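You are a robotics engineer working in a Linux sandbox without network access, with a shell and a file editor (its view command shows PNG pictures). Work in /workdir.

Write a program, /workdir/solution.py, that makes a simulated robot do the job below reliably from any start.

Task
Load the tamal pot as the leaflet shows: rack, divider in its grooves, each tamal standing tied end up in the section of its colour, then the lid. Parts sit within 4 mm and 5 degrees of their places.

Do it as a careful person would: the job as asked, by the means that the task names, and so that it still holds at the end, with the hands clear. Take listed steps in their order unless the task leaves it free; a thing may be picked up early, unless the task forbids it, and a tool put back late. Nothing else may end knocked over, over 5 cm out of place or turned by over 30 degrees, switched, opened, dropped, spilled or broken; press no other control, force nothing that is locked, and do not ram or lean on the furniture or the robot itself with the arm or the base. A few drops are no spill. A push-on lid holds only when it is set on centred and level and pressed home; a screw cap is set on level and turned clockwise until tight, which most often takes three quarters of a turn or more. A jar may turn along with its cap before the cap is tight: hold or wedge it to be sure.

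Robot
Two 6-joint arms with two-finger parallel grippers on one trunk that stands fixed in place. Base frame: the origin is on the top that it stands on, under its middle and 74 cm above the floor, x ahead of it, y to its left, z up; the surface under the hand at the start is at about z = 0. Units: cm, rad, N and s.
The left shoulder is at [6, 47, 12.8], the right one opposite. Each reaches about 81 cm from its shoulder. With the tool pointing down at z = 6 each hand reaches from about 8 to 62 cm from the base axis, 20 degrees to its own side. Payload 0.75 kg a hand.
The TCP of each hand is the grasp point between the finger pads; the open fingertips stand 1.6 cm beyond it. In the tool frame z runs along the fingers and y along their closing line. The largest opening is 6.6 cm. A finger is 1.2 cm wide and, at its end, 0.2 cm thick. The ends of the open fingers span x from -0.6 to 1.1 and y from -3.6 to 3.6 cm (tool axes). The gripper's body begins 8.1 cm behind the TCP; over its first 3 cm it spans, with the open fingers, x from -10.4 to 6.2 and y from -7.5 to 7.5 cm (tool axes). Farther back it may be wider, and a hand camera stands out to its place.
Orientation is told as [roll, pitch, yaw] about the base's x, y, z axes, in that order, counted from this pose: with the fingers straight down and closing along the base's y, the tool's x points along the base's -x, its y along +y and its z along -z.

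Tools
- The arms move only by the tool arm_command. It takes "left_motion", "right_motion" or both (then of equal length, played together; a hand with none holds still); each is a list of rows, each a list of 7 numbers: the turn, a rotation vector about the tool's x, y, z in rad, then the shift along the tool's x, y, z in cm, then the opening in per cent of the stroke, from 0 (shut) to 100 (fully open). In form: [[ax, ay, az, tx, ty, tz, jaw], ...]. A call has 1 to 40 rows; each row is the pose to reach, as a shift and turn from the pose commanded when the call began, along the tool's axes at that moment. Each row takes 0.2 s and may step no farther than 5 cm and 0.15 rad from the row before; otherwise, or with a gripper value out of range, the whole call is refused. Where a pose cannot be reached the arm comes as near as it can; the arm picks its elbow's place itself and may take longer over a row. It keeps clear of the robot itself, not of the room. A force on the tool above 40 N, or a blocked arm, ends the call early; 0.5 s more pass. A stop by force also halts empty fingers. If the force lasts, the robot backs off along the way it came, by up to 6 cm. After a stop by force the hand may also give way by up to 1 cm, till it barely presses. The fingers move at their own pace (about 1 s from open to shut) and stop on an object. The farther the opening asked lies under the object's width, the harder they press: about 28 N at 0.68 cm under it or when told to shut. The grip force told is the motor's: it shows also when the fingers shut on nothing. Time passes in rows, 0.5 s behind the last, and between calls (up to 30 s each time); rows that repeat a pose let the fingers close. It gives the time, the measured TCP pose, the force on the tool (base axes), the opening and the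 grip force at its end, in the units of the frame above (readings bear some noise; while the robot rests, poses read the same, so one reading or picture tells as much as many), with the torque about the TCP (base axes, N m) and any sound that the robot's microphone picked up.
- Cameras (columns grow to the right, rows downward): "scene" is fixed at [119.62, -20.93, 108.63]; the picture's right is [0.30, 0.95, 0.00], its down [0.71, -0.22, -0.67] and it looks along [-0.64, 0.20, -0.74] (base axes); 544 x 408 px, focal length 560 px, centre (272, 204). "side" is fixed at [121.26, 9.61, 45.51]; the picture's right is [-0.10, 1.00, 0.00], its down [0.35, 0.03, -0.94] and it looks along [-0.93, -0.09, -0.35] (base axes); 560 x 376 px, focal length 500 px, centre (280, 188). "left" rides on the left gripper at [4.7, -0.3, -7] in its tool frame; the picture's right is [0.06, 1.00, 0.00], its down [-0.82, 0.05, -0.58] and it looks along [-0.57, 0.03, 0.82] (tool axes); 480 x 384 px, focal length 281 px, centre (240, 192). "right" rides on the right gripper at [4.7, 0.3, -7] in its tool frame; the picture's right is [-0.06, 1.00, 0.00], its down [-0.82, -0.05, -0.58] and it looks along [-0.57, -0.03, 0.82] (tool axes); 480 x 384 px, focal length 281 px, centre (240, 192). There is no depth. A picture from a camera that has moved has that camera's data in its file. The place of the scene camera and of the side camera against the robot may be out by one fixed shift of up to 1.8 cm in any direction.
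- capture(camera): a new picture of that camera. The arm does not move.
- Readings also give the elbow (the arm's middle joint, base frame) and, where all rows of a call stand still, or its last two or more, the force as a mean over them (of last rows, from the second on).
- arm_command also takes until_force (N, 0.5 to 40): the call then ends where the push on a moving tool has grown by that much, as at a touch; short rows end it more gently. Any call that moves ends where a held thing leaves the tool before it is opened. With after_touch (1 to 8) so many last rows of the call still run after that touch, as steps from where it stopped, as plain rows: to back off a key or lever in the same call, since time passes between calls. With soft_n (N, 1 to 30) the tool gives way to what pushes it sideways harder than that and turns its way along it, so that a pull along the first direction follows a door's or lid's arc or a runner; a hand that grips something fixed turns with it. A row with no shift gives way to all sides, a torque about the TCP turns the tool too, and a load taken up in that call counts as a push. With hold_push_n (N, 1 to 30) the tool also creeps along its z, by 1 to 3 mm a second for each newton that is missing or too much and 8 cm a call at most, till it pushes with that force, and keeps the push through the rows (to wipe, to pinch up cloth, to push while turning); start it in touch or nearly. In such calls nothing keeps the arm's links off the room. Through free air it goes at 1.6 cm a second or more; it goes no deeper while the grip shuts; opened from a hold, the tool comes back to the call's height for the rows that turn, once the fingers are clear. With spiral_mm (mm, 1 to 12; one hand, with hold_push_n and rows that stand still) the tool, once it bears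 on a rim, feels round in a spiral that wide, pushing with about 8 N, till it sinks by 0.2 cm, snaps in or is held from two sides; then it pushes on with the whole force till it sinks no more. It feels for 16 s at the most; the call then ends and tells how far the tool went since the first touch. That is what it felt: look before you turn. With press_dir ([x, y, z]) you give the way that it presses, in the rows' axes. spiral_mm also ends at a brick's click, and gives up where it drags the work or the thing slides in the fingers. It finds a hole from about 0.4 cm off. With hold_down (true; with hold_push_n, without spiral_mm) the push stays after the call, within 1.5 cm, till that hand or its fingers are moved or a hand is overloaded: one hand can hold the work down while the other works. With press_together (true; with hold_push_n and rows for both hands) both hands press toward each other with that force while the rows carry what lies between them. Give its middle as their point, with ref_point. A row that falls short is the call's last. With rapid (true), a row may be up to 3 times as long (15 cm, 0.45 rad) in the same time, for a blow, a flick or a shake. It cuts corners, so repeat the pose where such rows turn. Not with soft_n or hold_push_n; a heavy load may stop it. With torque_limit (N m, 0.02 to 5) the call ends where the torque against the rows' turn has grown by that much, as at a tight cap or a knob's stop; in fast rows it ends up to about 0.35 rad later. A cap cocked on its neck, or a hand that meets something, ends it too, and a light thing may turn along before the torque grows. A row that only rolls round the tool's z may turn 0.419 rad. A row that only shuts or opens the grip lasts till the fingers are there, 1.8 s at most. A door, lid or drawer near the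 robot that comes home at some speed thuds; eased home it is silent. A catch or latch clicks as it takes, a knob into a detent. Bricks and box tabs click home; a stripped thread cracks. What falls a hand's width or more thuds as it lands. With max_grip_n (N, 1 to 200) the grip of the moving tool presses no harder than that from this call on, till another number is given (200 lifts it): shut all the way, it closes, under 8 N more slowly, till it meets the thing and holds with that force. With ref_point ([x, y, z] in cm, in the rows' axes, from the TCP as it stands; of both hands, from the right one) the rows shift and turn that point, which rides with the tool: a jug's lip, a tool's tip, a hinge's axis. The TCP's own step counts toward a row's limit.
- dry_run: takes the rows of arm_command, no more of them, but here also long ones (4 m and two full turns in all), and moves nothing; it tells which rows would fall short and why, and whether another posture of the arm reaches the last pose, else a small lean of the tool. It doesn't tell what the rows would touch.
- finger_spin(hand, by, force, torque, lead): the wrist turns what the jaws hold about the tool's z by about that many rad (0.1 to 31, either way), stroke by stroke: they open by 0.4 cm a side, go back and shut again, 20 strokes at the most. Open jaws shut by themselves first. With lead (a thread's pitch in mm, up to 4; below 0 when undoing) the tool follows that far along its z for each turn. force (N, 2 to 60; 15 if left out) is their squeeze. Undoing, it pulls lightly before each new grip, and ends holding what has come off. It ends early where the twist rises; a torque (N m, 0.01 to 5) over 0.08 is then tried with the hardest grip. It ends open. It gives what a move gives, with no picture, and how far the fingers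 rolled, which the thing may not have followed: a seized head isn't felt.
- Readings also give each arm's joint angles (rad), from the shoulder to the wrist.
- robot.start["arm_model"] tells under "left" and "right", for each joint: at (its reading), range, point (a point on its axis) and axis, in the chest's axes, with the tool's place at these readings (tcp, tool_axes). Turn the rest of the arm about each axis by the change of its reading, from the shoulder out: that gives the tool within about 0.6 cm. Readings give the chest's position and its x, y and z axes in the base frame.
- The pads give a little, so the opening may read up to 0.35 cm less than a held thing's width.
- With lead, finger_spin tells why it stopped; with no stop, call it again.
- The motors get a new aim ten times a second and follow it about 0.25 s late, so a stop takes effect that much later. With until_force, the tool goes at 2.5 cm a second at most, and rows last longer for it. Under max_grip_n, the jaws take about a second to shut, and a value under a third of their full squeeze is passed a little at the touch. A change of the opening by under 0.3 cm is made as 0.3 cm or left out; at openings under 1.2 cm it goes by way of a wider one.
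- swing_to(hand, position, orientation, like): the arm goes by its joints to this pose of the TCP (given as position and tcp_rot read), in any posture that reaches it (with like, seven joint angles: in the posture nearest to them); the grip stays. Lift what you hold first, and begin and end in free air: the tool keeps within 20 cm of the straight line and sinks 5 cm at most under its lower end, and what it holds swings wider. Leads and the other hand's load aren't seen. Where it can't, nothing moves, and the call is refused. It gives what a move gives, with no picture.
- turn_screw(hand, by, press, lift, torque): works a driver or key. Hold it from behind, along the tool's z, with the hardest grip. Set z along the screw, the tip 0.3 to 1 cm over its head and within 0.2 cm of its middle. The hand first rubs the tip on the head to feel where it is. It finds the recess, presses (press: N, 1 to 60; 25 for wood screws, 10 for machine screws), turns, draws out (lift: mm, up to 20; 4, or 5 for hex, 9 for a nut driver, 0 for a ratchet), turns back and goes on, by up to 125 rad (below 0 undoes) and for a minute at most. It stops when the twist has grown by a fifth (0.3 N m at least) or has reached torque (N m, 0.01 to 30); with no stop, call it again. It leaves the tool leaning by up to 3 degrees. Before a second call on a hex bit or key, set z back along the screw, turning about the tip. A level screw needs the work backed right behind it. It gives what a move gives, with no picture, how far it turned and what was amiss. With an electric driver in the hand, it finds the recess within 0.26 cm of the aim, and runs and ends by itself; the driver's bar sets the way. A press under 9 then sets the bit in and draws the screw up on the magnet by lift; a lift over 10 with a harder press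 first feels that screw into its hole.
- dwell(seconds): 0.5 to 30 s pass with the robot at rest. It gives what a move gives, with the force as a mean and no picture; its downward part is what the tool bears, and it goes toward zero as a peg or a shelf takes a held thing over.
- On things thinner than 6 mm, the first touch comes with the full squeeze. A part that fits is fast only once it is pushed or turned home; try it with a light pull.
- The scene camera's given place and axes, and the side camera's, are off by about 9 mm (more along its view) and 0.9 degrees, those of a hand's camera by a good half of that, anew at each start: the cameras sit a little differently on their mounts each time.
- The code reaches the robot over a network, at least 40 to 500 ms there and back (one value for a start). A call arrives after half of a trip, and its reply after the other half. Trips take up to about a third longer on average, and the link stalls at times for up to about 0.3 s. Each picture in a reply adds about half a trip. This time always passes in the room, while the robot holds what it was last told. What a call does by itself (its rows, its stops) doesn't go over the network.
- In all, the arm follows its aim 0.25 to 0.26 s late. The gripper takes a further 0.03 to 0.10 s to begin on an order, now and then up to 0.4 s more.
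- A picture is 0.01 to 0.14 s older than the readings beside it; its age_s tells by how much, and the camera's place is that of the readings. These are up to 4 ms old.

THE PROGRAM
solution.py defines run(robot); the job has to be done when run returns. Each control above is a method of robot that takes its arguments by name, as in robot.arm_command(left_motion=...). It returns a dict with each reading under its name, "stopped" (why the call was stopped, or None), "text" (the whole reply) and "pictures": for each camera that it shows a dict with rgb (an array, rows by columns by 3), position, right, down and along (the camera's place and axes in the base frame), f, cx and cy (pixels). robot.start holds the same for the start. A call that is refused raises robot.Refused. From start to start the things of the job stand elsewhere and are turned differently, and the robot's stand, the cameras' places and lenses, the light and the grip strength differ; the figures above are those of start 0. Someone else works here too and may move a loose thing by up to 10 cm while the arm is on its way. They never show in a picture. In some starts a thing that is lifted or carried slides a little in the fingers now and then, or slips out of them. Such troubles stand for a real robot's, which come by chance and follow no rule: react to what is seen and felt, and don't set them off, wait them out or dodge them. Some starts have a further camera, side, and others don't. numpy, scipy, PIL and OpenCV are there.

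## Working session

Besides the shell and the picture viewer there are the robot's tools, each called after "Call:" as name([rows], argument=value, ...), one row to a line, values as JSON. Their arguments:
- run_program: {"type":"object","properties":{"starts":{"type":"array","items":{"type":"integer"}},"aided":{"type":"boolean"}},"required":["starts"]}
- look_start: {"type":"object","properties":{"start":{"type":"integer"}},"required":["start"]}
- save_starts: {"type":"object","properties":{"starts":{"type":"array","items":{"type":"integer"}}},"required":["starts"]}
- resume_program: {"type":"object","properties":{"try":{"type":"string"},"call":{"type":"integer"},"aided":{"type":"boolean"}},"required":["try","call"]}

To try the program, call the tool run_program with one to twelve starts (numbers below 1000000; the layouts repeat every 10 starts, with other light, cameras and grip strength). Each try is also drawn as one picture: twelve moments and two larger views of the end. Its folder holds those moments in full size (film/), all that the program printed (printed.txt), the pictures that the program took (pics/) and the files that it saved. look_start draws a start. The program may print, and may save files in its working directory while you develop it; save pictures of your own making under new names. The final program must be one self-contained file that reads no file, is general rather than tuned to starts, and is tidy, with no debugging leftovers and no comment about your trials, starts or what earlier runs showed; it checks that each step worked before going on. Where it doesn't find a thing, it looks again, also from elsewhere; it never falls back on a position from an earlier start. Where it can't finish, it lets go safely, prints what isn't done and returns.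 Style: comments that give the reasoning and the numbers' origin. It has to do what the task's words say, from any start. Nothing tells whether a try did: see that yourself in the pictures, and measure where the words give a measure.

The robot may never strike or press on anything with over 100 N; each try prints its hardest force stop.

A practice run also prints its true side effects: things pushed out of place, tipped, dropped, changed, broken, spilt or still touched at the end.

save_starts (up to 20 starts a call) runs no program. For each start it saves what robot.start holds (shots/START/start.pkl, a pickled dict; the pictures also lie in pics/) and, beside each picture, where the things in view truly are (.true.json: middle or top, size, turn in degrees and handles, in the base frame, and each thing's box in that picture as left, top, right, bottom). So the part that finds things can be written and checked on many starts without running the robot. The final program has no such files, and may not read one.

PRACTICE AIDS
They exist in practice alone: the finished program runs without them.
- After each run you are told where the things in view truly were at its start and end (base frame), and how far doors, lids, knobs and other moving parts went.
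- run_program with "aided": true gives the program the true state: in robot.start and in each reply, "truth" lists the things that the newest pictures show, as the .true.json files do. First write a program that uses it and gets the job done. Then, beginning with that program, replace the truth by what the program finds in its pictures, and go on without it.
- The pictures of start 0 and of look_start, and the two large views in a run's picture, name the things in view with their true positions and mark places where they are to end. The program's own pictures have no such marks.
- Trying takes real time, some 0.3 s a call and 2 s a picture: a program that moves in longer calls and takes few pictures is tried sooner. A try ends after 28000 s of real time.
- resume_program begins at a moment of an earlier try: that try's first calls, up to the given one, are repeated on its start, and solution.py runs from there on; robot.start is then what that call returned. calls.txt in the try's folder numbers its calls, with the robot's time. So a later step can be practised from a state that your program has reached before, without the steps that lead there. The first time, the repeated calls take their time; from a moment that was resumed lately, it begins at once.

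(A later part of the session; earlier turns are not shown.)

```bash
cd /workdir && cat src/p4_sight.py
```

```text
# ---------------------------------------------------------------- pictures

def sample(image, at):
    """Bilinear samples at pixel places (..., n, 2)."""
    at = np.asarray(at, np.float32)
    flat = at.reshape(-1, at.shape[-2], 2)
    values = cv2.remap(image, flat[..., 0], flat[..., 1], cv2.INTER_LINEAR, borderMode=cv2.BORDER_REPLICATE)
    return values.reshape(*at.shape[:-1], -1)


def blur(image, sigma):
    return cv2.GaussianBlur(image, (0, 0), sigma)


def step_strength(slope, kind):
    """How much a slope of (grey, blush, warmth) along the outward normal looks like that kind of step."""
    if kind == ANY:
        return norm(slope)
    channel, sign = {DARK: (0, 1), BRIGHT: (0, -1), REDDISH: (1, -1), GREENISH: (1, 1)}[kind]
    return sign * slope[..., channel]


class Picture:
    # Grey; blush, which is about zero on steel and on wood whatever the light's cast, above zero on
    # red and pink and below on green; and warmth, which tells wood from steel.
    CHANNELS = np.array([[0.33, 0.34, 0.33], [0.85, -1.35, 0.5], [0.7, 0.0, -0.7]], np.float32)
    FAINT = 0.008       # the least slope per pixel that is not grain, with mid grey at 0.5

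    def __init__(self, data, camera, fingers=None):
        self.camera, self.fingers = camera, fingers
        self.f, self.centre = data["f"], np.array([data["cx"], data["cy"]]) - 0.5
        self.rgb = data["rgb"].astype(np.float32) / 255
        self.size = np.array(self.rgb.shape[1::-1])
        self.channels = blur(self.rgb @ self.CHANNELS.T, 0.6) * np.float32(0.75 / np.percentile(self.rgb, 90))
        self.maps = {}

    def pixels(self, seen):
        """Pixel places of points in the camera's own frame."""
        return self.f * seen[..., :2] / np.maximum(seen[..., 2:], 0.3) + self.centre

    def project(self, points):
        return self.pixels(self.camera.pose.inverse()(points))

    def clear(self, at, margin=4):
        """Which pixel places lie in the picture and off the fingers."""
        if "clear" not in self.maps:
            free = np.zeros(self.size[::-1], np.uint8)
            free[1:-1, 1:-1] = 1
            for solid in self.fingers.solids() if self.fingers else ():
                hull = cv2.convexHull(self.pixels(self.camera.local.inverse()(solid)).astype(np.int32))
                cv2.fillConvexPoly(free, hull, 0)
            self.maps["clear"] = cv2.erode(free, np.ones((2 * margin + 1,) * 2, np.uint8)) > 0
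        return self.maps["clear"][self.cells(at)]

    def cells(self, at):
        column, row = np.moveaxis(np.clip(np.rint(at), 0, self.size - 1).astype(int), -1, 0)
        return row, column

    def husk(self, number):
        """From 0 to 1: how much each pixel has that husk's colour. Ratios of channels don't change with shade."""
        if ("husk", number) not in self.maps:
            logs = np.log(blur(self.rgb, 1.0) + 0.02)
            blush, warmth = logs @ self.CHANNELS[1], logs[..., 0] - logs[..., 2]
            # Typical blush and warmth: green -0.36 and 0.5, red 0.6 and 1.2, pink 0.28 and 0.4, wood 0 and 0.5.
            margin = (np.minimum(-0.17 - blush, warmth / 2), np.minimum(blush - 0.25, (warmth - 0.78) / 2),
                      np.minimum(blush - 0.12, (0.78 - warmth) / 2))[number]
            self.maps["husk", number] = np.clip(0.5 + margin / 0.12, 0, 1)
        return self.maps["husk", number]

    def moved(self, image, way):
        """The image as it is that many pixels away from each pixel."""
        return cv2.warpAffine(image, np.float32([[1, 0, -way[0]], [0, 1, -way[1]]]), self.size)

    def darkness(self, radius):
        """How much darker each pixel is than all that surrounds it at a little over that radius."""
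        size = 2 * int(np.ceil(1.3 * radius + 1.5)) + 1
        if ("dark", size) not in self.maps:
            grey = blur(self.channels[..., 0], max(0.5, 0.3 * radius))
            around = cv2.morphologyEx(grey, cv2.MORPH_CLOSE, cv2.getStructuringElement(cv2.MORPH_ELLIPSE, (size, size)))
            self.maps["dark", size] = 1 - grey / (around + 1e-3)
        return self.maps["dark", size]

    def likeness(self, kind, direction, slack):
        """From 0 to 1: an outline of that kind, with its normal in that sixteenth, passes within slack pixels."""
        if kind >= HUSK:
            return self.husk(kind - HUSK)
        if (kind, direction, slack) not in self.maps:
            if "slopes" not in self.maps:
                soft = blur(self.channels, 0.7)
                self.maps["slopes"] = [cv2.Sobel(soft, -1, *d, scale=0.125) for d in ((1, 0), (0, 1))]
            c, s = heading(direction * 22.5)[:2].astype(np.float32)
            dx, dy = self.maps["slopes"]
            if kind == DOT:
                match = np.clip(self.darkness(direction) / 0.3, 0, 1)
            elif kind == LINE:
                sides = [self.moved(self.channels[..., 0], (k * c, k * s)) for k in (-2.5, 2.5)]
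                ends = [self.moved(self.channels[..., 0], (-k * s, k * c)) for k in (-1.5, 1.5)]
                match = np.clip((np.minimum(*ends) - np.maximum(*sides)) / 0.05, 0, 1)
            elif kind >= HUSK_EDGE:
                inside, outside = (self.moved(self.husk(kind - HUSK_EDGE), (k * c, k * s)) for k in (-2.5, 1.5))
                match = inside * (1 - outside)
            else:
                across, along = step_strength(c * dx + s * dy, kind), step_strength(c * dy - s * dx, kind)
                match = np.maximum(across, 0) ** 2 / (across ** 2 + 6 * along ** 2 + (1.5 * self.FAINT) ** 2)
            self.maps[kind, direction, slack] = cv2.dilate(match, np.ones((2 * slack + 1,) * 2, np.uint8))
        return self.maps[kind, direction, slack]

    def find_edges(self, at, normals, kinds, reach):
        """For each place, the offset along its normal to the best edge of its kind, and that edge's strength."""
        offsets = np.arange(-reach - 2.5, reach + 2.6, 0.5)
        line = at[:, None] + offsets[None, :, None] * normals[:, None]
        beside = normals[:, None, ::-1] * [1, -1]
        profile = sum(sample(self.channels, line + k * beside) for k in (-1.5, 0, 1.5)) / 3
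        slope = (profile[:, 7:-3] - profile[:, 3:-7]) / 2
        strength = np.zeros(slope.shape[:2])
        for kind in set(kinds):
            if kind == LINE:
                grey = profile[kinds == kind, :, 0]
                middle, left, right = grey[:, 5:-5], grey[:, :-10], grey[:, 10:]
                strength[kinds == kind] = (middle - (left + right) / 2) / 2 * (middle > np.maximum(left, right))
            elif kind >= HUSK_EDGE:
                # A bright background bleeds into the husk's colour, so the step tells the edge's place.
                husk = sample(self.husk(kind - HUSK_EDGE), line[kinds == kind])[..., 0]
                leaves = husk[:, :-10] * (1 - 0.7 * husk[:, 8:-2])
                strength[kinds == kind] = (norm(slope[kinds == kind]) + self.FAINT) * leaves
            else:
                strength[kinds == kind] = step_strength(slope[kinds == kind], kind)
        offsets = offsets[6:-6]
        before, peak, after = strength[:, :-2], strength[:, 1:-1], strength[:, 2:]
        # Of several edges, a nearer one may be fainter.
        merit = np.where((peak >= before) & (peak > after), peak, 0) * np.exp(-(offsets / reach) ** 2)
        best = np.arange(len(at)), merit.argmax(axis=1)
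        between = 0.25 * (before[best] - after[best]) / np.minimum(before[best] - 2 * peak[best] + after[best], -1e-9)
        return offsets[best[1]] + between, np.where(merit[best] > 0, peak[best], 0)

    def find_dots(self, at, radius):
        """The middle of the dark spot at each place, and how dark it is."""
        darkness = self.darkness(np.median(radius))
        steps = np.linspace(-1, 1, 11)
        disc = np.array([p for p in itertools.product(steps, steps) if np.hypot(*p) <= 1])
        window = disc * (1.2 * radius + 2)[:, None, None]
        for _ in range(4):
            values = sample(darkness, at[:, None] + window)[..., 0]
            depth = values.max(axis=1)
            weight = np.maximum(values - 0.35 * depth[:, None], 0) + 1e-9
            at = at + np.einsum("nk,nkc->nc", weight, window) / weight.sum(axis=1)[:, None]
        return at, depth


class Sight:
    """Finds things in pictures by their outlines, and feeds what it measures to the belief."""
    HOLE = 0.35         # radius of the rack's holes, and about that of the hub's bore

    def __init__(self, belief, things, arms):
        self.belief, self.things, self.arms = belief, things, arms

    def visible(self, picture, thing, pose):
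        """The part of the thing's outline, at that pose, which nothing known hides."""
        eye = picture.camera.pose.t
        outline = thing.outline(pose.inverse()(eye))
        hidden = thing.hides(pose.inverse()(eye), outline.points)
        for other in self.things:
            if other is not thing:
                into = other.pose.inverse()
                hidden |= other.hides(into(eye), into(pose(outline.points)))
        for arm in self.arms:
            if arm.fingers is not picture.fingers:
                rays, balls = pose(outline.points) - eye, arm.balls(arm.hand.q, arm.hand.gap)
                along = unit(rays) @ (balls[:, :3] - eye).T
                beside = norm(balls[:, :3] - eye) ** 2 - along ** 2
                hidden |= np.any((beside < (0.85 * balls[:, 3]) ** 2) & (along > 0) & (along < norm(rays)[:, None]), axis=1)
        return outline.keep(~hidden)

    @staticmethod
    def drawn(picture, outline, pose):
        """The outline's pixel places, outward normals and depths."""
        seen = picture.camera.pose.inverse() @ pose
        points = seen(outline.points)
        at = picture.pixels(points)
        along = unit(picture.pixels(seen(outline.points + 0.01 * unit(outline.tangents))) - at)
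        normals = along[:, ::-1] * [1, -1]
        outward = picture.pixels(seen(outline.points + 0.01 * outline.outward)) - at
        return at, normals * np.where(np.sum(normals * outward, axis=1) < 0, -1, 1)[:, None], points[:, 2]

    def scores(self, picture, thing, pose, shifts, slack):
        """How well the outline matches at each shift of that pose, from 0 to 1."""
        outline = self.visible(picture, thing, pose)
        if not len(outline.points):
            return np.zeros(len(shifts))
        _, normals, depth = self.drawn(picture, outline, pose)
        slack = max(slack, min(3, int(thing.ROUGH * picture.f / max(np.median(depth), 1))))
        at = picture.project(pose(outline.points)[:, None] + shifts)
        clear = np.ones(at.shape[:2], bool) if thing is picture.fingers else picture.clear(at)
        rows, columns = picture.cells(at)
        directions = np.rint(np.degrees(np.arctan2(normals[:, 1], normals[:, 0])) / 22.5).astype(int)
        directions %= np.where(np.isin(outline.kind, (ANY, LINE)), 8, 16)
        sizes = np.clip(np.rint(self.HOLE * picture.f / np.maximum(depth, 1)), 1, 12).astype(int)
        directions = np.where(outline.kind < DOT, directions, sizes)
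        match = np.zeros(clear.shape)
        for kind, direction in set(zip(outline.kind, directions)):
            i = (outline.kind == kind) & (directions == direction)
            match[i] = picture.likeness(kind, direction, slack)[rows[i], columns[i]] * clear[i]
        # A few points that match by chance must not beat a whole outline.
        edge = outline.kind < HUSK
        score = match[edge].sum(axis=0) / (clear[edge].sum(axis=0) + 0.15 * edge.sum() + 8)
        return score if edge.all() else score * (match[~edge].sum(axis=0) + 0.5) / (clear[~edge].sum(axis=0) + 1)

    def search(self, picture, thing, pose, reach, swing=0.0, coarse=False, taken=()):
        """The best match within reach (cm) and swing (degrees) of a standing pose: (score, pose)."""
        per_pixel = norm(pose.t - picture.camera.pose.t) / picture.f
        while True:
            slack = int(np.clip(np.ceil(reach / per_pixel / 25), 1, 4)) + (coarse and thing.SYMMETRY == 360)
            step = 1.5 * slack * per_pixel
            line = np.arange(-np.ceil(reach / step), np.ceil(reach / step) + 1) * step
            shifts = np.array([(x, y, 0) for x in line for y in line if np.hypot(x, y) <= reach + step])
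            turn_step = np.degrees(1.3 * step / thing.SPAN)
            yaws = np.linspace(-swing, swing, 2 * int(np.ceil(swing / turn_step)) + 1)
            poses = [Pose(turn_z(yaw) @ pose.R, pose.t) for yaw in yaws]
            table = np.array([self.scores(picture, thing, p, shifts, slack) for p in poses])
            for other in taken:
                table[:, norm((pose.t + shifts - other.pose.t)[:, :2]) < thing.GIRTH + other.GIRTH] = 0
            # Slack makes the top flat; its middle is the answer.
            i, j = np.unravel_index(table.argmax(), table.shape)
            near = (table >= 0.97 * table[i, j]) & (norm(shifts - shifts[j]) < 2.5 * step) \
                & (np.abs(np.arange(len(yaws)) - i) <= 2)[:, None]
            rows, columns = np.nonzero(near)
            pose = Pose(turn_z(yaws[rows].mean()) @ pose.R, pose.t + shifts[columns].mean(axis=0))
            if slack == 1 or coarse:
                return table[i, j], pose
            reach, swing = 3 * step, min(swing, 2 * turn_step)

    def scan(self, picture, thing, centre, reach, yaw=0.0, count=3):
        """The best separate matches of a standing thing anywhere within reach of a place, best first."""
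        eye = picture.camera.pose.t
        tile = min(reach, 0.11 * norm(centre - eye) + 2)
        line = np.arange(-np.ceil(reach / tile), np.ceil(reach / tile) + 1) * 1.4 * tile
        places = np.array([(centre[0] + x, centre[1] + y, thing.GROUND) for x in line for y in line
                           if np.hypot(x, y) < reach + 0.3 * tile])
        at = picture.project(places + 4 * UP)
        edge = 0.7 * picture.f * tile / norm(places - eye)[:, None]
        in_view = np.all((at > -edge) & (at < picture.size + edge), axis=1)
        taken = [other for other in self.things if other is not thing]
        found = [self.search(picture, thing, Pose(turn_z(yaw), place), tile, thing.SYMMETRY / 2, True, taken) for place in places[in_view]]
        found = sorted(found, key=lambda match: -match[0])[:2 * count]
        found = [self.search(picture, thing, pose, 0.15 * tile, min(thing.SYMMETRY, 60 / thing.SPAN), taken=taken)
                 for _, pose in found]
        best = []
        for score, pose in sorted(found, key=lambda match: -match[0]):
            if all(norm(pose.t - other.t) > 3 for _, other in best):
                best.append((score, pose))
        return best[:count]

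    def measure(self, picture, thing, pose, reach):
        """Pair outline points with what is found within reach (pixels) of them."""
        outline = self.visible(picture, thing, pose)
        at, _, depth = self.drawn(picture, outline.keep(outline.kind < HUSK), pose)
        if thing is picture.fingers:
            outline.keep(np.all((at > 4) & (at < picture.size - 5), axis=1))
        else:
            outline.keep(picture.clear(at) & (depth > 1))
        at, normals, depth = self.drawn(picture, outline, pose)
        edge, dot = outline.kind != DOT, outline.kind == DOT
        found, good = at.copy(), np.zeros(len(at), bool)
        if edge.any():
            offset, strength = picture.find_edges(at[edge], normals[edge], outline.kind[edge], reach)
            found[edge] += offset[:, None] * normals[edge]
            good[edge] = strength > picture.FAINT
        if dot.any():
            found[dot], darkness = picture.find_dots(at[dot], self.HOLE * picture.f / depth[dot])
            good[dot] = darkness > 0.15
        # A dot is measured twice, along both axes of the picture.
        rows = np.r_[np.flatnonzero(good), np.flatnonzero(good & dot)]
        normals[dot] = [1, 0]
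        normals = normals[rows]
        normals[good.sum():] = [0, 1]
        return dict(thing=thing, points=outline.points[rows], found=found[rows], normals=normals,
                    curve=outline.curve[rows], dot=dot[rows], expected=len(at) + dot.sum(),
                    near=np.maximum(1.2, thing.ROUGH * picture.f / depth[rows]))

    def misses(self, picture, pairs):
        """The pixel misses of the pairs, and how each unknown would shrink them."""
        camera, camera_twists = picture.camera.locate()
        pose, twists = pairs["thing"].frame.locate()
        points = pose(pairs["points"])
        seen = camera.inverse()(points)
        normals = pairs["normals"]
        miss = np.sum((pairs["found"] - picture.pixels(seen)) * normals, axis=1)
        way = np.c_[normals, -np.sum(normals * seen[:, :2], axis=1) / seen[:, 2]] * picture.f / seen[:, 2:]
        way = way @ camera.R.T
        return miss, np.c_[np.cross(points, way), way] @ (twists - camera_twists)

    def fit(self, picture, thing, pose):
        """Update the belief from a thing's outline near that pose.

        Gives the share of the outline that matches, and by how many spreads the belief had to move.
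        """
        belief = self.belief
        prior, certainty = belief.x.copy(), np.linalg.inv(belief.P)
        for reach, tolerance in ((5.0, 4.0), (3.0, 1.5), (2.0, 1.0)):
            pairs = self.measure(picture, thing, pose, reach)
            if len(pairs["points"]) < 12:
                return 0.0, 0.0
            for iteration in range(4):
                miss, J = self.misses(picture, pairs)
                # The guess may lie far from the belief, so at first no pair counts as an outlier.
                trust = np.ones(len(miss)) if reach == 5.0 and iteration == 0 else 1 / (1 + (miss / tolerance) ** 2) ** 2
                weight = trust / np.where(pairs["dot"], 0.4, 0.6) ** 2
                A = certainty + J.T @ (weight[:, None] * J)
                b = certainty @ (prior - belief.x) + J.T @ (weight * miss)
                # Blur shifts a whole edge alike, by some 0.4 pixels: many points on it don't average that out.
                for curve in set(pairs["curve"][~pairs["dot"]]):
                    w = weight * (pairs["curve"] == curve)
                    common = 1 / (w.sum() + 1 / 0.4 ** 2)
                    A -= common * np.outer(w @ J, w @ J)
                    b -= common * (w @ J) * (w @ miss)
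                belief.x += np.linalg.solve(A, b)
            pose = thing.pose
        belief.P = np.linalg.inv(A)
        share = np.sum(np.abs(self.misses(picture, pairs)[0]) < pairs["near"]) / (pairs["expected"] + 4)
        return share, np.sqrt((belief.x - prior) @ certainty @ (belief.x - prior))
```

```bash
cd /workdir && cat src/p5_arm.py src/p6_plan.py
```

```text
# ---------------------------------------------------------------- the arms

def eased(count):
    """Steps from just above 0 to 1 that start and stop gently."""
    return (1 - np.cos(np.pi * np.arange(1, count + 1) / count)) / 2


class Arm:
    """Leads a hand to true poses, making up for its joints' friction and droop."""
    FRICTION = np.array([4.8, 10.0, 7.0, 2.5, 3.0, 4.0]) / 1000    # rad by which a moving joint trails its aim
    DROOP = np.array([0, 0.33, 0.3, 0.2, 0.2, 0]) / 1000           # rad per cm of lever
    STROKE, ROW = 6.6, 0.2
    # Balls (x, y, z, radius) in the tool's frame that cover a finger, with y from its gripping face,
    # and the rest of the hand: rail, camera, bracket and motors.
    FINGER = np.array([(0.45, 0.0, 1.1, 0.5), (0.35, 0.1, 0.2, 0.8), (0.3, 0.45, -1.2, 1.15), (0.3, 1.3, -3.4, 1.9),
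                       (0, 2.4, -6.0, 2.8)])
    PALM = np.array([(0, -5.5, -9.8, 2.3), (0, 0, -10.0, 3.0), (0, 5.5, -9.8, 2.3), (4.6, 0, -8.3, 1.8),
                     (-7.6, 0, -10.3, 3.0), (-4.0, 0, -12.0, 3.0), (0, 0, -14.5, 3.6)])

    def __init__(self, robot, belief, side):
        self.robot, self.side = robot, side
        self.hand = Hand(belief, robot.start, side)
        self.chain, self.fingers = self.hand.chain, Fingers(self.hand)
        self.opening, self.bias = self.hand.gap, np.zeros(6)
        self.aim = self.reply = self.load = None

    @property
    def pose(self):
        return self.hand.pose

    def balls(self, q, gap):
        """Balls that cover the whole arm at these motor angles."""
        tool, joints, _ = self.chain.forward(q + self.hand.errors(q))
        finger = self.FINGER + [0, gap / 2, 0, 0]
        hand = np.vstack([finger, finger * [1, -1, 1, 1], self.PALM])
        links = np.vstack([np.linspace(joints[1], joints[2], 8), np.linspace(joints[2], joints[4], 8)[1:]])
        return np.vstack([np.c_[tool(hand[:, :3]), hand[:, 3]], np.c_[links, np.full(len(links), 3.4)]])

    def slack(self, pose):
        """How far the arm is from full stretch."""
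        return self.chain.length - norm(pose(self.chain.wrist) - self.chain.shoulder)

    def reach(self, pose):
        """Motor angles for a pose, with the elbow up and the wrist bent down; or None."""
        if self.slack(pose) < 0.5:
            return None
        waist = -bearing(pose(self.chain.wrist) - self.chain.shoulder)
        roll = np.clip(wrap(waist + bearing(pose.R[:, 1]) - 90), -165, 165)
        return self.hand.angles_for(pose, np.radians([waist, 0, 80, 0, 85, roll]))

    def start(self):
        """Rows count from the commanded pose, which no reading tells; a short swing up or inward sets it."""
        here = self.chain.forward(self.hand.q)[0]
        inward = unit((self.chain.shoulder - here.t) * [1, 1, 0])
        for up, pull in ((1.5, 0), (1, 2), (0, 2), (1, -2), (0, 0), (-1, 1)):
            aim = here.shifted(up * UP + pull * inward)
            try:
                self.reply = self.robot.swing_to(
                    hand=self.side, position=aim.t.tolist(), like=np.insert(self.hand.q, 2, 0.0).tolist(),
                    orientation=Rotation.from_matrix(aim.R @ FINGERS_DOWN).as_euler("xyz").tolist())
            except self.robot.Refused:
                continue
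            self.aim = aim
            self.hand.read(self.reply)
            return
        self.aim = here

    def play(self, aims, openings=None, **options):
        """Send joint aims as rows; with none, only the fingers move."""
        poses = [self.chain.forward(q)[0] for q in aims] if aims is not None else [self.aim] * len(openings)
        openings = [self.opening] * len(poses) if openings is None else openings
        for first in range(0, len(poses), 40):
            steps = [self.aim.inverse() @ pose for pose in poses[first:first + 40]]
            rows = [np.r_[turn_vector(step.R), step.t, min(100.0, 100 * opening / self.STROKE)].tolist()
                    for step, opening in zip(steps, openings[first:])]
            self.reply = self.robot.arm_command(**{self.side + "_motion": rows}, **options)
            self.hand.read(self.reply)
            if self.reply["stopped"]:
                self.aim = tool_reading(self.reply, self.side)
                raise Failed(f"the {self.side} arm was {self.reply['stopped'].split(';')[0]}")
            self.aim = poses[first + len(steps) - 1]

    def route(self, start, q, goal, speed=18.0):
        """Motor angles, a row apart, along a straight line on which the hand turns about the upright; or None."""
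        swing = wrap(bearing(goal.R[:, 1]) - bearing(start.R[:, 1]))
        for yaw in (swing, swing - 360 * np.sign(swing)) if abs(swing) > 20 else (swing,):
            end = Pose(turn_z(-yaw) @ goal.R, goal.t)
            # A row may turn 0.15 rad; easing in and out makes the fastest row 1.6 times the mean.
            turning = np.hypot(np.radians(yaw), norm(turn_vector(start.R.T @ end.R)))
            count = int(np.ceil(1.6 * max(norm(goal.t - start.t) / (speed * self.ROW), turning / 0.115, 0.1)))
            angles = [q]
            for part in eased(count):
                pose = start.toward(end, part)
                next_q = self.hand.angles_for(Pose(turn_z(yaw * part) @ pose.R, pose.t), angles[-1])
                if next_q is None or np.abs(next_q - angles[-1]).max() > 0.45:
                    break
                angles.append(next_q)
            else:
                return np.array(angles[1:])
        return None

    def swing(self, q, goal):
        """Motor angles, a row apart, that take each joint straight to its goal; or None."""
        end = self.reach(goal)
        if end is None:
            return None
        count = int(np.ceil(np.abs(end - q) @ [1.6, 1.6, 1.2, 1, 1, 1] / 0.085)) + 1
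        return q + (end - q) * eased(count)[:, None]

    def drive(self, angles, learn=True, **options):
        """Run through motor angles. Each aim leads its joint by the friction, and lets off at the end."""
        before = q = self.hand.q
        lead, aims = np.zeros(6), []
        for target in angles:
            lead = np.clip(lead + 6 * (target - q), -self.FRICTION, self.FRICTION)
            rest = target + self.bias - self.DROOP * self.hand.levers(target)
            aims.append(rest + lead)
            q = target
        self.play(aims + [aims[-1]] * 2 + [rest], **options)
        if learn:
            # A joint that was pushed shows where its friction band lies; the arm's tremor allows only half a step.
            pushed = np.abs(lead) > 0.6 * self.FRICTION
            self.bias += np.clip(q - self.hand.q, -0.02, 0.02) * np.where(pushed, 0.5, 0.2)

    def move(self, *goals, speed=18.0, **options):
        start, q, legs = self.pose, self.hand.q, []
        for goal in goals:
            legs.append(self.route(start, q, goal, speed))
            if legs[-1] is None:
                raise Failed(f"the {self.side} arm can't reach {goal.t.round(1)}")
            start, q = goal, legs[-1][-1]
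        self.drive(np.vstack(legs), **options)

    def settle(self, goal, point=(0, 0, 0), within=0.1, tries=8):
        """Correct until a point of the tool's frame is that near its place, seen from above."""
        for _ in range(tries):
            miss = goal(point) - self.pose(point)
            askew = np.degrees(norm(turn_vector(goal.R @ self.pose.R.T)))
            if norm(miss[:2]) < within and abs(miss[2]) < 2.5 * within and askew < 0.5:
                return True
            self.move(goal, speed=5.0)
        return False

    def grip(self, opening, force=200.0):
        self.opening = opening
        self.play(None, [opening] * 3, max_grip_n=force)
        return self.hand.gap

    def look(self):
        data = self.robot.capture(camera=self.side)["pictures"][self.side]
        self.hand.follow(camera_reading(data) @ self.hand.mount.inverse(), self.hand.q)
        return Picture(data, self.hand.camera, self.fingers)


# ---------------------------------------------------------------- where the arms may go

class Planner:
    """Chooses grips, viewpoints and ways by how much room they leave."""
    TRUNK = np.array([(0, 0, 9, 6.0), (-1, 0, 35, 3.5), (-5, 0, 99, 3.5)])    # upright cylinders, like a thing's BULK

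    def __init__(self, things, arms):
        self.things, self.arms = things, arms

    def surroundings(self, arm, ignore=None, other_arm=True):
        """The cylinders (x, y, top, radius) and balls (x, y, z, radius) that an arm must avoid."""
        carried = [each.load for each in self.arms]
        cylinders = [self.TRUNK]
        for thing in self.things:
            if thing is not ignore and thing not in carried:
                bulk = np.array(thing.BULK)
                cylinders.append(np.c_[thing.pose(bulk[:, :3]), bulk[:, 3]])
        other = self.arms[arm is self.arms[0]]
        return np.vstack(cylinders), other.balls(other.hand.q, other.hand.gap) if other_arm else np.zeros((0, 4))

    @staticmethod
    def room(arm, q, gap, surroundings, load=None):
        """The free distance round each ball of the arm and each disc under its load."""
        cylinders, others = surroundings
        balls = arm.balls(q, gap)
        parts = np.c_[balls, np.zeros(len(balls))]
        if load:
            bulk = np.array(load.BULK)
            pose = arm.chain.forward(q + arm.hand.errors(q))[0] @ load.frame.local
            parts = np.vstack([parts, np.c_[pose(bulk[:, :3] * [1, 1, 0]), np.zeros(len(bulk)), bulk[:, 3]]])
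        beside = norm(parts[:, None, :2] - cylinders[:, :2]) - cylinders[:, 3] - parts[:, 4:]
        above = parts[:, 2:3] - cylinders[:, 2]
        free = np.minimum(np.maximum(beside, above), 0) + np.hypot(np.maximum(beside, 0), np.maximum(above, 0))
        # The other arm's true place is less sure than a thing's, and the robot itself wants a berth there.
        between = norm(parts[:, None, :3] - others[:, :3]) - others[:, 3] - parts[:, 4:] - 2.0
        return np.c_[free, between, parts[:, 2] - BOARD].min(axis=1) - parts[:, 3]

    def risk(self, arm, pose, gap, surroundings):
        """Grows as a pose comes near things, full stretch or a joint's end; infinite if it can't be taken."""
        q = arm.reach(pose)
        if q is None:
            return np.inf
        room = self.room(arm, q, gap, surroundings)
        ends = np.minimum(q - arm.chain.low, arm.chain.high - q)
        if room.min() < 0 or ends.min() < 0.02:
            return np.inf
        return np.exp(-room).sum() + 3 * np.exp(-arm.slack(pose)) + 3 * np.exp(-ends / 0.07).sum()

    def stance(self, part, pot):
        """The best way to carry a part: (risk, arm, the tool's pose on the part, the part's in the pot)."""
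        best = (np.inf, None, None, None)
        start, vessel = part.pose, pot.pose
        yaw = (vessel.inverse() @ start).yaw
        for arm in self.arms:
            around = self.surroundings(arm, part, other_arm=False)
            for hold, rank in part.holds():
                pick = start @ hold
                fetching = 0.1 * rank + self.risk(arm, pick, part.OPENING, around)
                if fetching < best[0]:
                    fetching += self.risk(arm, pick.shifted(max(part.HOVER, part.LIFT) * UP), part.OPENING, around)
                for seat in part.seats(yaw):
                    risk = fetching + abs(wrap(seat.yaw - yaw)) / 90 * isinstance(part, (Rack, Lid))
                    for rise in (part.STAGES[0].height - part.REST, 0):
                        if risk < best[0]:
                            risk += self.risk(arm, (vessel @ seat @ hold).shifted(rise * UP), part.OPENING, around)
                    if risk < best[0]:
                        best = (risk, arm, hold, seat)
        return best

    def viewpoint(self, arm, target, distance, lean=0, aside=0, keep_off=None):
        """A pose from which the hand's camera sees the target just above the fingertips, or None.

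        The hand leans about that much, and heads that far aside of straight away from its shoulder.
        It keeps off the given balls instead of the other arm's present ones.
        """
        cylinders, others = self.surroundings(arm)
        around = cylinders, others if keep_off is None else keep_off
        best, mount = (np.inf, None), arm.hand.mount
        for turned, leaning, farther in itertools.product(range(-75, 76, 15), range(-10, 51, 10), (0, 4, 8, -4)):
            cost = abs(turned - aside) / 45 + abs(leaning - lean) / 25 + abs(farther) / 8
            if cost < best[0]:
                R = tool_axes(bearing(target - arm.chain.shoulder) + turned, leaning)
                pose = Pose(R, target - R @ (mount.t + (distance + farther) * mount.R @ unit(np.array([0, -0.15, 1]))))
                # Looking needs no close quarters, and the arm may not be calibrated yet.
                grown = [a + [0, 0, 1.5 * (a is cylinders), 1.5] for a in around]
                cost += self.risk(arm, pose, arm.STROKE, grown)
                if cost < best[0]:
                    best = (cost, pose)
        return best[1]

    def way(self, arm, goal, speed):
        """Motor angles for the shortest way to a pose that leaves 2 cm, or else the roomiest one."""
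        start, around, gap = arm.pose, self.surroundings(arm), max(arm.hand.gap, arm.opening)
        best = (-np.inf, None)
        for rise, pull, bend in [(None, 0, 0)] + list(itertools.product((0, 4, 9, 15), (0, 7, 14, -7), (0, 1))):
            stops = [goal]
            if rise is not None:
                # Up, across and down; a hand near full stretch has to draw in as it rises.
                top = max(start.t[2], goal.t[2]) + rise
                stops = [self.raised(arm, end, top, pull) for end in (start, goal)] + stops
            if any(stop is None for stop in stops) or (bend and arm.load):
                continue
            here, legs = start, [arm.hand.q[None]]
            for i, stop in enumerate(stops):
                leg = arm.swing(legs[-1][-1], stop) if bend and i == 1 else arm.route(here, legs[-1][-1], stop, speed)
                if leg is None:
                    break
                here = stop
                legs.append(leg)
            else:
                angles = np.vstack(legs)
                room = np.array([self.room(arm, q, gap, around, arm.load) for q in angles])
                # No part needs more room on the way than it has at an end.
                spare = (room - np.minimum(2.0, np.minimum(room[0], room[-1]) - 0.3)).min()
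                if spare >= 0:
                    return angles[1:]
                if room.min() > min(0.5, room[0].min()) - 0.2 and spare > best[0]:
                    best = (spare, angles[1:])
        if best[1] is None:
            raise Failed(f"the {arm.side} arm finds no free way")
        return best[1]

    @staticmethod
    def raised(arm, pose, top, pull):
        """That pose at another height, drawn toward the shoulder by pull at least and as far as its reach demands."""
        inward = unit((arm.chain.shoulder - pose.t) * [1, 1, 0])
        for more in range(0, 21, 2):
            stop = pose.shifted((top - pose.t[2]) * UP + (pull + more) * inward)
            if arm.slack(stop) > min(1.5, arm.slack(pose)) - 0.01:
                return stop
        return None
```

```bash
cd /workdir && cat src/p7_job.py
```

```text
# ---------------------------------------------------------------- the job

class Job:
    WORK_AREA = (np.array([30.0, 0.0, 0.0]), 55.0)      # middle and radius of all that either arm reaches

    def __init__(self, robot):
        self.robot, self.belief, self.things = robot, Belief(), []
        self.arms = [Arm(robot, self.belief, side) for side in ("left", "right")]
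        self.sight, self.planner = Sight(self.belief, self.things, self.arms), Planner(self.things, self.arms)
        self.cameras = {name: Frame(self.belief, camera_reading(data), spread_of(1.5, 0.8, 0.8))
                        for name, data in robot.start["pictures"].items() if name in ("scene", "side")}
        self.pot, self.leaflet = Pot("pot"), Leaflet("leaflet")
        self.rack, self.divider, self.lid = Rack("rack"), Divider("divider"), Lid("lid")
        self.tamales = [Tamal(colour) for colour in COLOURS for _ in range(3)]
        self.done, self.calibrated, self.unsure = [], [], []

    # ------------------------------------------------------------ seeing

    def fixed_picture(self, name):
        return Picture(self.robot.capture(camera=name)["pictures"][name], self.cameras[name])

    def put(self, thing, pose, spread, parent=None):
        """Believe that a thing has this pose in the room; from now on it moves with the parent."""
        local = parent.pose.inverse() @ pose if parent else pose
        if thing.frame is None:
            thing.frame = Frame(self.belief, local, spread, parent)
        thing.frame.seat(local, spread, parent)
        if thing not in self.things:
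            self.things.append(thing)

    def doubt(self, picture, thing):
        """How far (cm) and by what turn (degrees) a thing may lie from where the picture should show it."""
        pose, twists = thing.frame.locate()
        twists = twists - picture.camera.locate()[1]
        shifts = twists[3:] + np.cross(twists[:3].T, pose.t + 6 * UP).T
        P = self.belief.P
        return np.sqrt(np.linalg.eigvalsh(shifts @ P @ shifts.T)[-1]), np.degrees(np.sqrt(twists[2] @ P @ twists[2]))

    def accept(self, picture, thing, pose):
        """Fit a thing near a pose; the belief keeps the result only if it is a good and plausible match."""
        before = self.belief.x.copy(), self.belief.P.copy()
        share, surprise = self.sight.fit(picture, thing, pose)
        note(thing.name, 'sh%.2f su%.1f' % (share, surprise), '' if share > thing.SHARE and surprise < 7 else 'REJ')  #D
        if share > thing.SHARE and surprise < 7:
            return True
        self.belief.x, self.belief.P = before
        return False

    def see(self, picture, thing):
        """Refine a standing thing's pose. False if the picture doesn't show it where it is believed to be."""
        shift, swing = self.doubt(picture, thing)
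        score, pose = self.sight.search(picture, thing, thing.pose, 0.2 + 3 * shift, min(8, 3 * swing, thing.SYMMETRY))
        note('|see d%.2f sc%.2f' % (shift, score))  #D
        return score > thing.SCORE and self.accept(picture, thing, pose)

    def discover(self, picture, thing, centre, reach):
        """Look for a standing thing anywhere within reach of a place."""
        yaw = thing.pose.yaw if thing.frame else 0.0
        for score, pose in self.sight.scan(picture, thing, centre, reach, yaw):
            note('|disc', thing.name, 'sc%.2f' % score, pose.t[:2])  #D
            if score < thing.SCORE + 0.1:
                break
            before = (thing.pose, thing.frame.parent) if thing in self.things else None
            self.put(thing, pose, spread_of([4, 4, 0.03], 0.1, 10 if thing.SYMMETRY else 0.1))
            if self.accept(picture, thing, pose):
                return True
            if before:
                self.put(thing, before[0], spread_of([0.5, 0.5, 0.03], 0.1, 2), before[1])
            else:
                self.things.remove(thing)
        return False

    def see_load(self, arm, pictures):
        """Find how the load lies in the fingers, in which it may have slid and swung about the closing line."""
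        part, tool = arm.load, arm.pose
        steps = np.arange(-1.2, 1.21, 0.1)
        shifts = np.array([(x, 0, z) for x in steps for z in steps]) @ tool.R.T
        pad = tool(part.PAD)
        poses = [Pose(t=pad) @ Pose(turn(tool.R[:, 1] * angle)) @ Pose(t=-pad) @ part.pose
                 for angle in np.radians(np.arange(-14, 14.1, 1.0))]
        table = np.array([sum(self.sight.scores(picture, part, pose, shifts, 1) for picture in pictures) for pose in poses])
        # Of matches that are nearly as good, the one that has moved least.
        moved = norm(shifts) + 0.15 * np.abs(np.arange(-14, 14.1, 1.0))[:, None]
        i, j = np.unravel_index((table * (1 - 0.08 * moved)).argmax(), table.shape)
        note('|load sc%.2f ang%d' % (table[i, j] / len(pictures), i - 14), tool.R.T @ shifts[j])  #D
        if table[i, j] / len(pictures) < part.SCORE:
            return False
        slide, swing = 0.06 + moved[i, j] / 2, np.radians(0.6 + 3 * moved[i, j])
        part.frame.loosen([slide, 0.02, slide, 0.003, swing, 0.003])
        guess, seen = tool.inverse() @ poses[i].shifted(shifts[j]), False
        for picture in pictures:
            seen |= self.accept(picture, part, part.pose if seen else arm.pose @ guess)
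        return seen

    def calibrate(self, arm, picture):
        """Find the camera's seat from where it shows the fingers."""
        steps = np.arange(-1.2, 1.21, 0.1)
        shifts = np.array(list(itertools.product(steps, repeat=3)))
        scores = self.sight.scores(picture, arm.fingers, arm.pose, shifts, 1)
        if self.accept(picture, arm.fingers, arm.pose.shifted(shifts[scores > 0.97 * scores.max()].mean(axis=0))):
            self.calibrated.append(arm)

    def view(self, arm, target, distance=26.0, lean=0, aside=0, keep_off=None):
        """Bring a hand's camera to bear on a point, and take a picture."""
        pose = self.planner.viewpoint(arm, target, distance, lean, aside, keep_off)
        if pose is None:
            raise Failed(f"the {arm.side} camera can't be brought to bear")
        arm.opening = arm.STROKE
        self.travel(arm, pose)
        picture = arm.look()
        if arm not in self.calibrated:
            self.calibrate(arm, picture)
        return picture

    def in_pot(self, part):
        return self.pot.pose.inverse() @ part.pose

    def nearest_arm(self, place):
        return min(self.arms, key=lambda arm: norm(place - arm.chain.shoulder))

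    def other(self, arm):
        return self.arms[arm is self.arms[0]]

    def leads(self, thing):
        """Places to look for a thing: where it was, where the fixed cameras show its like, then all over."""
        if thing.frame:
            yield thing.pose.t * [1, 1, 0] + BOARD * UP
        for name in self.cameras:
            for _, pose in self.sight.scan(self.fixed_picture(name), thing, *self.WORK_AREA)[:2]:
                yield pose.t
        for x, y in itertools.product((20, 42), (-28, 0, 28)):
            yield np.array([x, y, BOARD])

    def find(self, thing):
        """Make sure of a standing thing's pose with a hand's camera."""
        for place in self.leads(thing):
            arm = self.nearest_arm(place)
            for aside in (0, 40):
                try:
                    picture = self.view(arm, place + 4 * UP, aside=aside)
                except Failed:
                    continue
                if (thing in self.things and self.see(picture, thing)) or self.discover(picture, thing, place, 15):
                    return picture
        raise Failed(f"the {thing.name} is nowhere to be seen")

    # ------------------------------------------------------------ getting to know the place

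    def survey(self):
        """Find all things roughly from afar, then calibrate each arm on the pot and count the tamales."""
        pictures = [Picture(self.robot.start["pictures"][name], camera) for name, camera in self.cameras.items()]
        for thing in (self.pot, self.rack, self.divider, self.lid, self.leaflet):
            any(self.discover(picture, thing, *self.WORK_AREA) for picture in pictures)
        for arm in self.arms:
            arm.start()
        self.find(self.pot)
        for arm in sorted(self.arms, key=lambda arm: norm(self.pot.pose.t - arm.pose.t)):
            for distance, lean, aside in ((24, 0, 0), (30, 20, 35), (32, 30, -10)):
                self.see(self.view(arm, self.pot.pose.t + 9 * UP, distance, lean, aside), self.pot)
        if len(self.calibrated) < 2:
            raise Failed("a hand's camera doesn't show its fingers")
        self.count_tamales()

    def count_tamales(self):
        missing = list(self.tamales)
        while missing:
            first = max(missing, key=lambda tamal: tamal.colour == "red")     # red is the surest from afar
            self.find(first)
            for aside in (-25, 25):
                known = [tamal for tamal in self.tamales if tamal in self.things]
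                centre = np.mean([tamal.pose.t for tamal in known], axis=0)
                picture = self.view(self.nearest_arm(centre), centre + 5 * UP, aside=aside)
                for tamal in self.tamales:
                    if not (tamal in known and self.see(picture, tamal)):
                        self.discover(picture, tamal, centre, 15)
            missing = [tamal for tamal in self.tamales if tamal not in self.things]
        # The tray's rows give the tamales' turn more exactly than their nearly round outlines, which
        # only tell the wider side from the narrower.
        steps = np.array([a.pose.t - b.pose.t for a, b in itertools.combinations(self.tamales, 2)])
        steps = steps[norm(steps) < 1.25 * np.sort(norm(steps))[5]]
        row = np.degrees(np.angle(np.sum((steps[:, 0] + 1j * steps[:, 1]) ** 4))) / 4
        yaw = max((row, row + 90), key=lambda yaw: sum(
            self.sight.search(picture, tamal, Pose(turn_z(yaw), tamal.pose.t), 0.2)[0] for tamal in self.tamales))
        note('|yaw', yaw)  #D
        for tamal in self.tamales:
            self.put(tamal, Pose(turn_z(yaw), tamal.pose.t), spread_of([0.4, 0.4, 0.03], 0.3, 1.5))
        for tamal in self.tamales:
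            self.see(picture, tamal)

    # ------------------------------------------------------------ handling

    def travel(self, arm, goal):
        arm.drive(self.planner.way(arm, goal, 12.0 if arm.load else 20.0))

    def post_watcher(self, arm, part, hold, seat):
        """A load hides the pot from its own hand's camera, so the other hand watches from the side."""
        poses = [(self.pot.pose @ seat @ hold).shifted(rise * UP) for rise in (0, part.STAGES[0].height - part.REST)]
        poses += [(part.pose @ hold).shifted(rise * UP) for rise in (0, part.LIFT)]
        angles = [q for q in map(arm.reach, poses) if q is not None] + [arm.hand.q]
        keep_off = np.vstack([arm.balls(q, part.OPENING) for q in angles] + [(*self.pot.pose([0, 0, 19]), 9)])
        watcher = self.other(arm)
        self.see(self.view(watcher, self.pot.pose.t + 12 * UP, 30, 30, 0, keep_off), self.pot)

    def pick(self, arm, part, hold):
        """Close on a part and lift it. It is looked at again at each step, since it may have been moved."""
        arm.opening = part.OPENING
        self.travel(arm, (part.pose @ hold).shifted(part.HOVER * UP))
        for speed in (6.0, None):
            if not self.see(arm.look(), part):
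                raise Failed(f"the {part.name} is no longer where it was")
            if speed:
                arm.settle((part.pose @ hold).shifted(part.HOVER * UP), part.PAD, 0.25)
                arm.move(part.pose @ hold, speed=speed)
        arm.settle(part.pose @ hold, part.PAD, 0.13, 5)
        gap = arm.grip(0.0, part.FORCE)
        note('|gap', gap)  #D
        if abs(gap - part.WIDTH) > 0.1 + 0.12 * part.WIDTH:
            raise Failed(f"the fingers didn't close on the {part.name}")
        self.put(part, part.pose, spread_of(0.15, 1.5, 1.5), arm.hand)
        arm.load = part
        arm.move(arm.pose.shifted(part.LIFT * UP), speed=7.0)
        part.in_tray = False

    def watch(self, arm):
        """Look at the load and the pot from both hands. Gives the load's pose in the pot's frame."""
        pictures = [self.other(arm).look(), arm.look()]
        self.pot.frame.loosen(spread_of([0.03, 0.03, 0], 0, 0.2))
        for picture in pictures:
            self.see(picture, self.pot)
        if arm.load is self.divider:
            self.rack.frame.loosen(spread_of([0.08, 0.08, 0], 0.2, 0.5))
            for picture in pictures:
                self.see(picture, self.rack)
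        if not self.see_load(arm, pictures) and abs(arm.hand.gap - arm.load.WIDTH) > 0.4:
            raise Failed(f"the {arm.load.name} isn't seen in the fingers")
        pose = self.in_pot(arm.load)
        note('|at', pose.t, 'tilt', np.degrees(pose.R[:2, 2]), 'yaw %.1f' % pose.yaw, arm.reply[arm.side + '_force'])  #D
        return pose

    def carrying(self, arm, pose):
        """The tool's pose that gives the load this pose in the pot's frame."""
        return self.pot.pose @ pose @ arm.load.frame.local.inverse()

    def staged(self, arm, seat, stage):
        """The load's pose in the pot's frame at the end of a stage."""
        outward = -unit(seat.R @ arm.load.frame.local.inverse().t * [1, 1, 0])
        place = self.in_pot(self.rack)(Rack.HEIGHT * UP) if stage.on_post else seat.t
        return Pose(turn(np.cross(UP, outward) * np.radians(stage.tilt)) @ seat.R,
                    place * [1, 1, 0] + stage.shift * outward + stage.height * UP)

    def sink(self, arm, start, end, circle):
        """Lower the load. Circling lets it find its way past an edge before it bears on it hard."""
        if circle:
            count, angles = int((start.t[2] - end.t[2]) / 0.05), [arm.hand.q]
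            for k in range(1, count + 1):
                pose = start.toward(end, k / count).shifted(circle * min(1, k / 3, (count - k) / 3) * heading(55 * k))
                angles.append(arm.hand.angles_for(self.carrying(arm, pose), angles[-1]))
                if angles[-1] is None:
                    raise Failed(f"the {arm.side} arm can't reach into the pot")
            arm.drive(angles[1:], learn=False)
            return
        for _ in range(3):
            arm.move(self.carrying(arm, end), speed=5.0, learn=False)
            if abs(self.in_pot(arm.load).t[2] - end.t[2]) < 0.25:
                return

    def land(self, arm, seat):
        """Set the load down from just above its seat. True if it has come to rest there."""
        part = arm.load
        arm.settle(self.carrying(arm, self.staged(arm, seat, part.STAGES[-1])), part.frame.local.t, part.PLAY, 3)
        for _ in range(2):
            for _ in range(5):
                arm.move(self.carrying(arm, seat), speed=3.0, learn=False)
                miss = self.in_pot(part).t - seat.t
                note('|land', miss)  #D
                if miss[2] < 0.15 and norm(miss[:2]) < part.PLAY:
                    break
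            pose = self.watch(arm)
            if pose.t[2] > part.REST + 0.4 or pose.tilt > 4:
                return False
            if norm((pose.t - seat.t)[:2]) < part.PLAY + 0.06:
                break
        return True

    def insert(self, arm, seat):
        """Lower the load to its seat in stages; where it catches, draw back, level it and begin again."""
        part, entry = arm.load, arm.load.STAGES[0]
        self.travel(arm, self.carrying(arm, self.staged(arm, seat, entry)))
        for attempt in range(10):
            self.watch(arm)
            start = self.staged(arm, seat, entry)
            arm.settle(self.carrying(arm, start), part.frame.local.t, part.AIM)
            for stage in part.STAGES[1:]:
                end = self.staged(arm, seat, stage)
                note('|to', end.t)  #D
                self.sink(arm, start, end, stage.circle * (1 + attempt / 10))
                pose, start = self.watch(arm) if stage.watched else self.in_pot(part), end
                if pose.t[2] > stage.height + 0.4 or (end.inverse() @ pose).tilt > 3:
                    break
            else:
                if self.land(arm, seat):
                    return
            note('|CAUGHT')  #D
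            arm.move(arm.pose.shifted((entry.height - self.in_pot(part).t[2]) * UP), speed=4.0)
        raise Failed(f"the {part.name} doesn't go in")

    def let_go(self, arm, parent, height):
        """Open, and draw the fingers straight up off the load, which comes to stand at that height."""
        part, arm.load = arm.load, None
        pose = parent.pose.inverse() @ part.pose if parent else part.pose
        pose = Pose(turn_z(pose.yaw), (*pose.t[:2], height))
        self.put(part, parent.pose @ pose if parent else pose, spread_of([0.2, 0.2, 0.1], 1, 2), parent)
        arm.grip(part.OPENING)
        arm.move(arm.pose.shifted(part.HOVER * UP), speed=6.0)

    def is_home(self, arm, part):
        seen = [self.see(picture, part) for picture in (self.other(arm).look(), arm.look())]
        pose = self.in_pot(part)
        note('|home', pose.t, 'tilt', np.degrees(pose.R[:2, 2]), 'yaw %.1f' % pose.yaw)  #D
        return any(seen) and part.is_home(pose)

    def load(self, parts):
        """Bring one of these like parts home."""
        for part in parts:
            if not isinstance(part, Tamal) or part not in self.things or part in self.unsure:
                self.find(part)
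        self.unsure = []
        plans = {part: self.planner.stance(part, self.pot) for part in parts}
        part = min(plans, key=lambda part: plans[part][0])
        risk, arm, hold, seat = plans[part]
        if arm is None:
            raise Failed(f"no arm reaches the {part.name}")
        note('\n== %s risk %.1f %s yaw %.0f lean %.0f seat %.0f' % (part.name, risk, arm.side, bearing((part.pose @ hold).R[:, 1]) - 90, 180 - hold.tilt, seat.yaw), part.pose.t)  #D
        self.post_watcher(arm, part, hold, seat)
        self.unsure = [part]
        self.pick(arm, part, hold)
        self.insert(arm, seat)
        self.let_go(arm, self.pot.frame, part.REST)
        if not self.is_home(arm, part):
            raise Failed(f"the {part.name} doesn't sit right")
        self.done.append(part)

    def recover(self):
        for arm in self.arms:
            part = arm.load
            if part and arm.hand.gap > 0.7 * part.WIDTH:
                raise Failed("still holding")
            if part:
                arm.load = None
                self.put(part, Pose(turn_z(part.pose.yaw), part.pose.t), spread_of(5, 1, 10))
                self.things.remove(part)
                part.in_tray = isinstance(part, Tamal)
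            if arm.opening < 2:
                arm.grip(4.0)
            if arm.pose.t[2] < 15:
                arm.move(arm.pose.shifted(5 * UP), speed=6.0)

    def bring(self, parts):
        for _ in range(3):
            try:
                return self.load(parts)
            except Failed as trouble:
                print('\nTROUBLE', trouble)
                self.recover()
        raise Failed("gave up")

    def work(self):
        self.survey()
        self.bring([self.rack])
        self.bring([self.divider])
        for colour in COLOURS:
            batch = [tamal for tamal in self.tamales if tamal.colour == colour]
            shoulder = self.nearest_arm(batch[0].pose.t).chain.shoulder
            # From far to near, the hand never has to pass low over the row's earlier ones.
            for slot in sorted(Tamal.SLOTS, key=lambda slot: -norm(self.pot.pose(batch[0].section((*slot, 0))) - shoulder)):
                waiting = [tamal for tamal in batch if tamal not in self.done]
                for tamal in waiting:
                    tamal.slot = slot
                self.bring(waiting)
        self.bring([self.lid])


def run(robot):
    job = Job(robot)
    job.work()
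```

```bash
cd /workdir && cat dev/note.py dev/wrap.py dev/ed.py dev/pr.sh dev/state.py; ls; ls dev tmp; df -h /workdir | tail -1
```

```text
np.set_printoptions(precision=2,suppress=True,linewidth=200)
_seen=[-1]
def note(*a):
    n=len(ROBOT.log)
    if n!=_seen[0]: print('\n%d'%n,end=' '); _seen[0]=n
    print(*a,end=' ')


# ---- development wrapper: logs every call so that it can be replayed offline
import pickle as _pk, time as _tm, traceback as _tb
class _Logged:
    def __init__(s,robot): s._r=robot; s.start=robot.start; s.Refused=robot.Refused; s.log=[]
    def __getattr__(s,name):
        f=getattr(s._r,name)
        def call(**kw):
            try: r=f(**kw)
            except s.Refused as e:
                s.log.append((name,kw,'REFUSED '+str(e))); print('REFUSED',len(s.log),name,str(e)[:300]); raise
            s.log.append((name,kw,r))
            if r.get('stopped'): print('\n  STOP',len(s.log),r['stopped'].split(';')[0])
            return r
        return call
_run=run
def run(robot):
    global ROBOT
    ROBOT=L=_Logged(robot); t=_tm.process_time()
    try: _run(L)
    except Exception: _tb.print_exc(file=__import__('sys').stdout)
    finally:
        print('calls',len(L.log),'cpu %.0f'%(_tm.process_time()-t))
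        _pk.dump(dict(start=dict(robot.start),log=[(n,k,r if isinstance(r,str) else dict(r)) for n,k,r in L.log]),open('log.pkl','wb'))
def sub(f,a,b,n=1):
    f='/workdir/src/'+f if '/' not in f else f
    s=open(f).read(); assert s.count(a)>=1,(f,a); open(f,'w').write(s.replace(a,b) if n==0 else s.replace(a,b,n))
def between(f,a,b,new):
    f='/workdir/src/'+f if '/' not in f else f
    s=open(f).read(); i=s.index(a); j=s.index(b,i) if b else len(s); open(f,'w').write(s[:i]+new+s[j:])
#!/bin/sh
# pr.sh RUN from to : compact log
f=$(ls -d /workdir/runs/$1* | head -1)
awk -v a=${2:-0} -v b=${3:-99999} '{ if ($1 ~ /^[0-9]+$/) n=$1; if (n>=a && n<=b) print }' $f/printed.txt | sed -E 's/\|see d[0-9.]* sc[0-9.]* (pot|rack) sh[0-9.]* su[0-9.]* +//g; s/(divider|rack|lid|[a-z]+ tamal) sh/sh/g; s/  +/ /g' | grep -vE '^[0-9]+ *$' | cut -c1-${W:-260}
"""state.get(RUN, n): replays a logged try up to call n with its own solution (or src) and gives (G, job, log)"""
import sys,pickle,glob,os,io,contextlib,numpy as np
class End(BaseException): pass
class Refused(Exception): pass
def side_of(k): return 'left' if 'left_motion' in k or k.get('hand')=='left' else 'right'
class Mock:
    Refused=Refused
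    def __init__(s,D,upto,hook=None): s.D=D; s.start=D['start']; s.log=[]; s.upto=upto; s.last=D['start']; s.hook=hook; s.extra=0
    def __getattr__(s,name):
        def call(**kw):
            L=s.D['log']
            if s.hook: s.hook()
            if len(s.log)>=min(s.upto,len(L)): raise End
            if name=='capture':
                while len(s.log)<len(L) and L[len(s.log)][0]!='capture':
                    s.log.append(L[len(s.log)])
                    if not isinstance(s.log[-1][2],str): s.last=s.log[-1][2]
                if len(s.log)>=len(L): raise End
            n,k,r=L[len(s.log)]
            if name!='capture' and n=='capture' and s.extra<12:
                s.extra+=1; return dict(s.last,stopped=None)
            s.extra=0
            if n!=name or k.get('camera')!=kw.get('camera'): print('DIVERGED at',len(s.log)+1,n,name,file=sys.stderr); raise End
            s.log.append((n,k,r))
            if isinstance(r,str): raise Refused(r)
            if name!='capture': s.last=r
            return r
        return call
def load(name,src=None):
    run=glob.glob(f'/workdir/runs/{name}*')[0]
    D=pickle.load(open(run+'/log.pkl','rb')); src=src or run+'/solution.py'
    G={}; exec(compile(open(src).read().split('# ---- development wrapper')[0],src,'exec'),G)
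    return G,D
def get(name,upto=10**6,src=None,quiet=True):
    G,D=load(name,src)
    M=G['ROBOT']=Mock(D,upto); job=G['Job'](M)
    with contextlib.redirect_stdout(io.StringIO() if quiet else sys.stdout):
        try: job.work()
        except End: pass
        except G['Failed'] as e: print('failed',e,file=sys.stderr)
    return G,job,D
dev
mk.sh
mont.py
pics
runs
shots
solution.py
src
start0
summ.py
tmp
dev:
bias.py
dims.py
e1.py
e2.py
ed.py
edg.py
evalset.py
explib.py
kin.py
lib.py
mkset.py
mount.pkl
note.py
pr.sh
replay.py
show.py
state.py
t1.py
t10.py
t11.py
t12.py
t13.py
t2.py
t3.py
t4.py
t5.py
t6.py
t7.py
t8.py
t9.py
tstat.py
util.py
v1.py
v2.py
v3.py
v4.py
v5.py
v6.py
v7.py
v8.py
v9.py
wrap.py
x1.py
x10.py
x2.py
x3.py
x4.py
x5.py
x6.py
x7.py
x8.py
x9.py
xlib.py

tmp:
a.py
a.txt
m.png
m1.png
m2.png
s.py
set0.pkl
set1.pkl
src_v18
t.py
z.png
/dev/vda        252G  2.5G   79G   4% /
```

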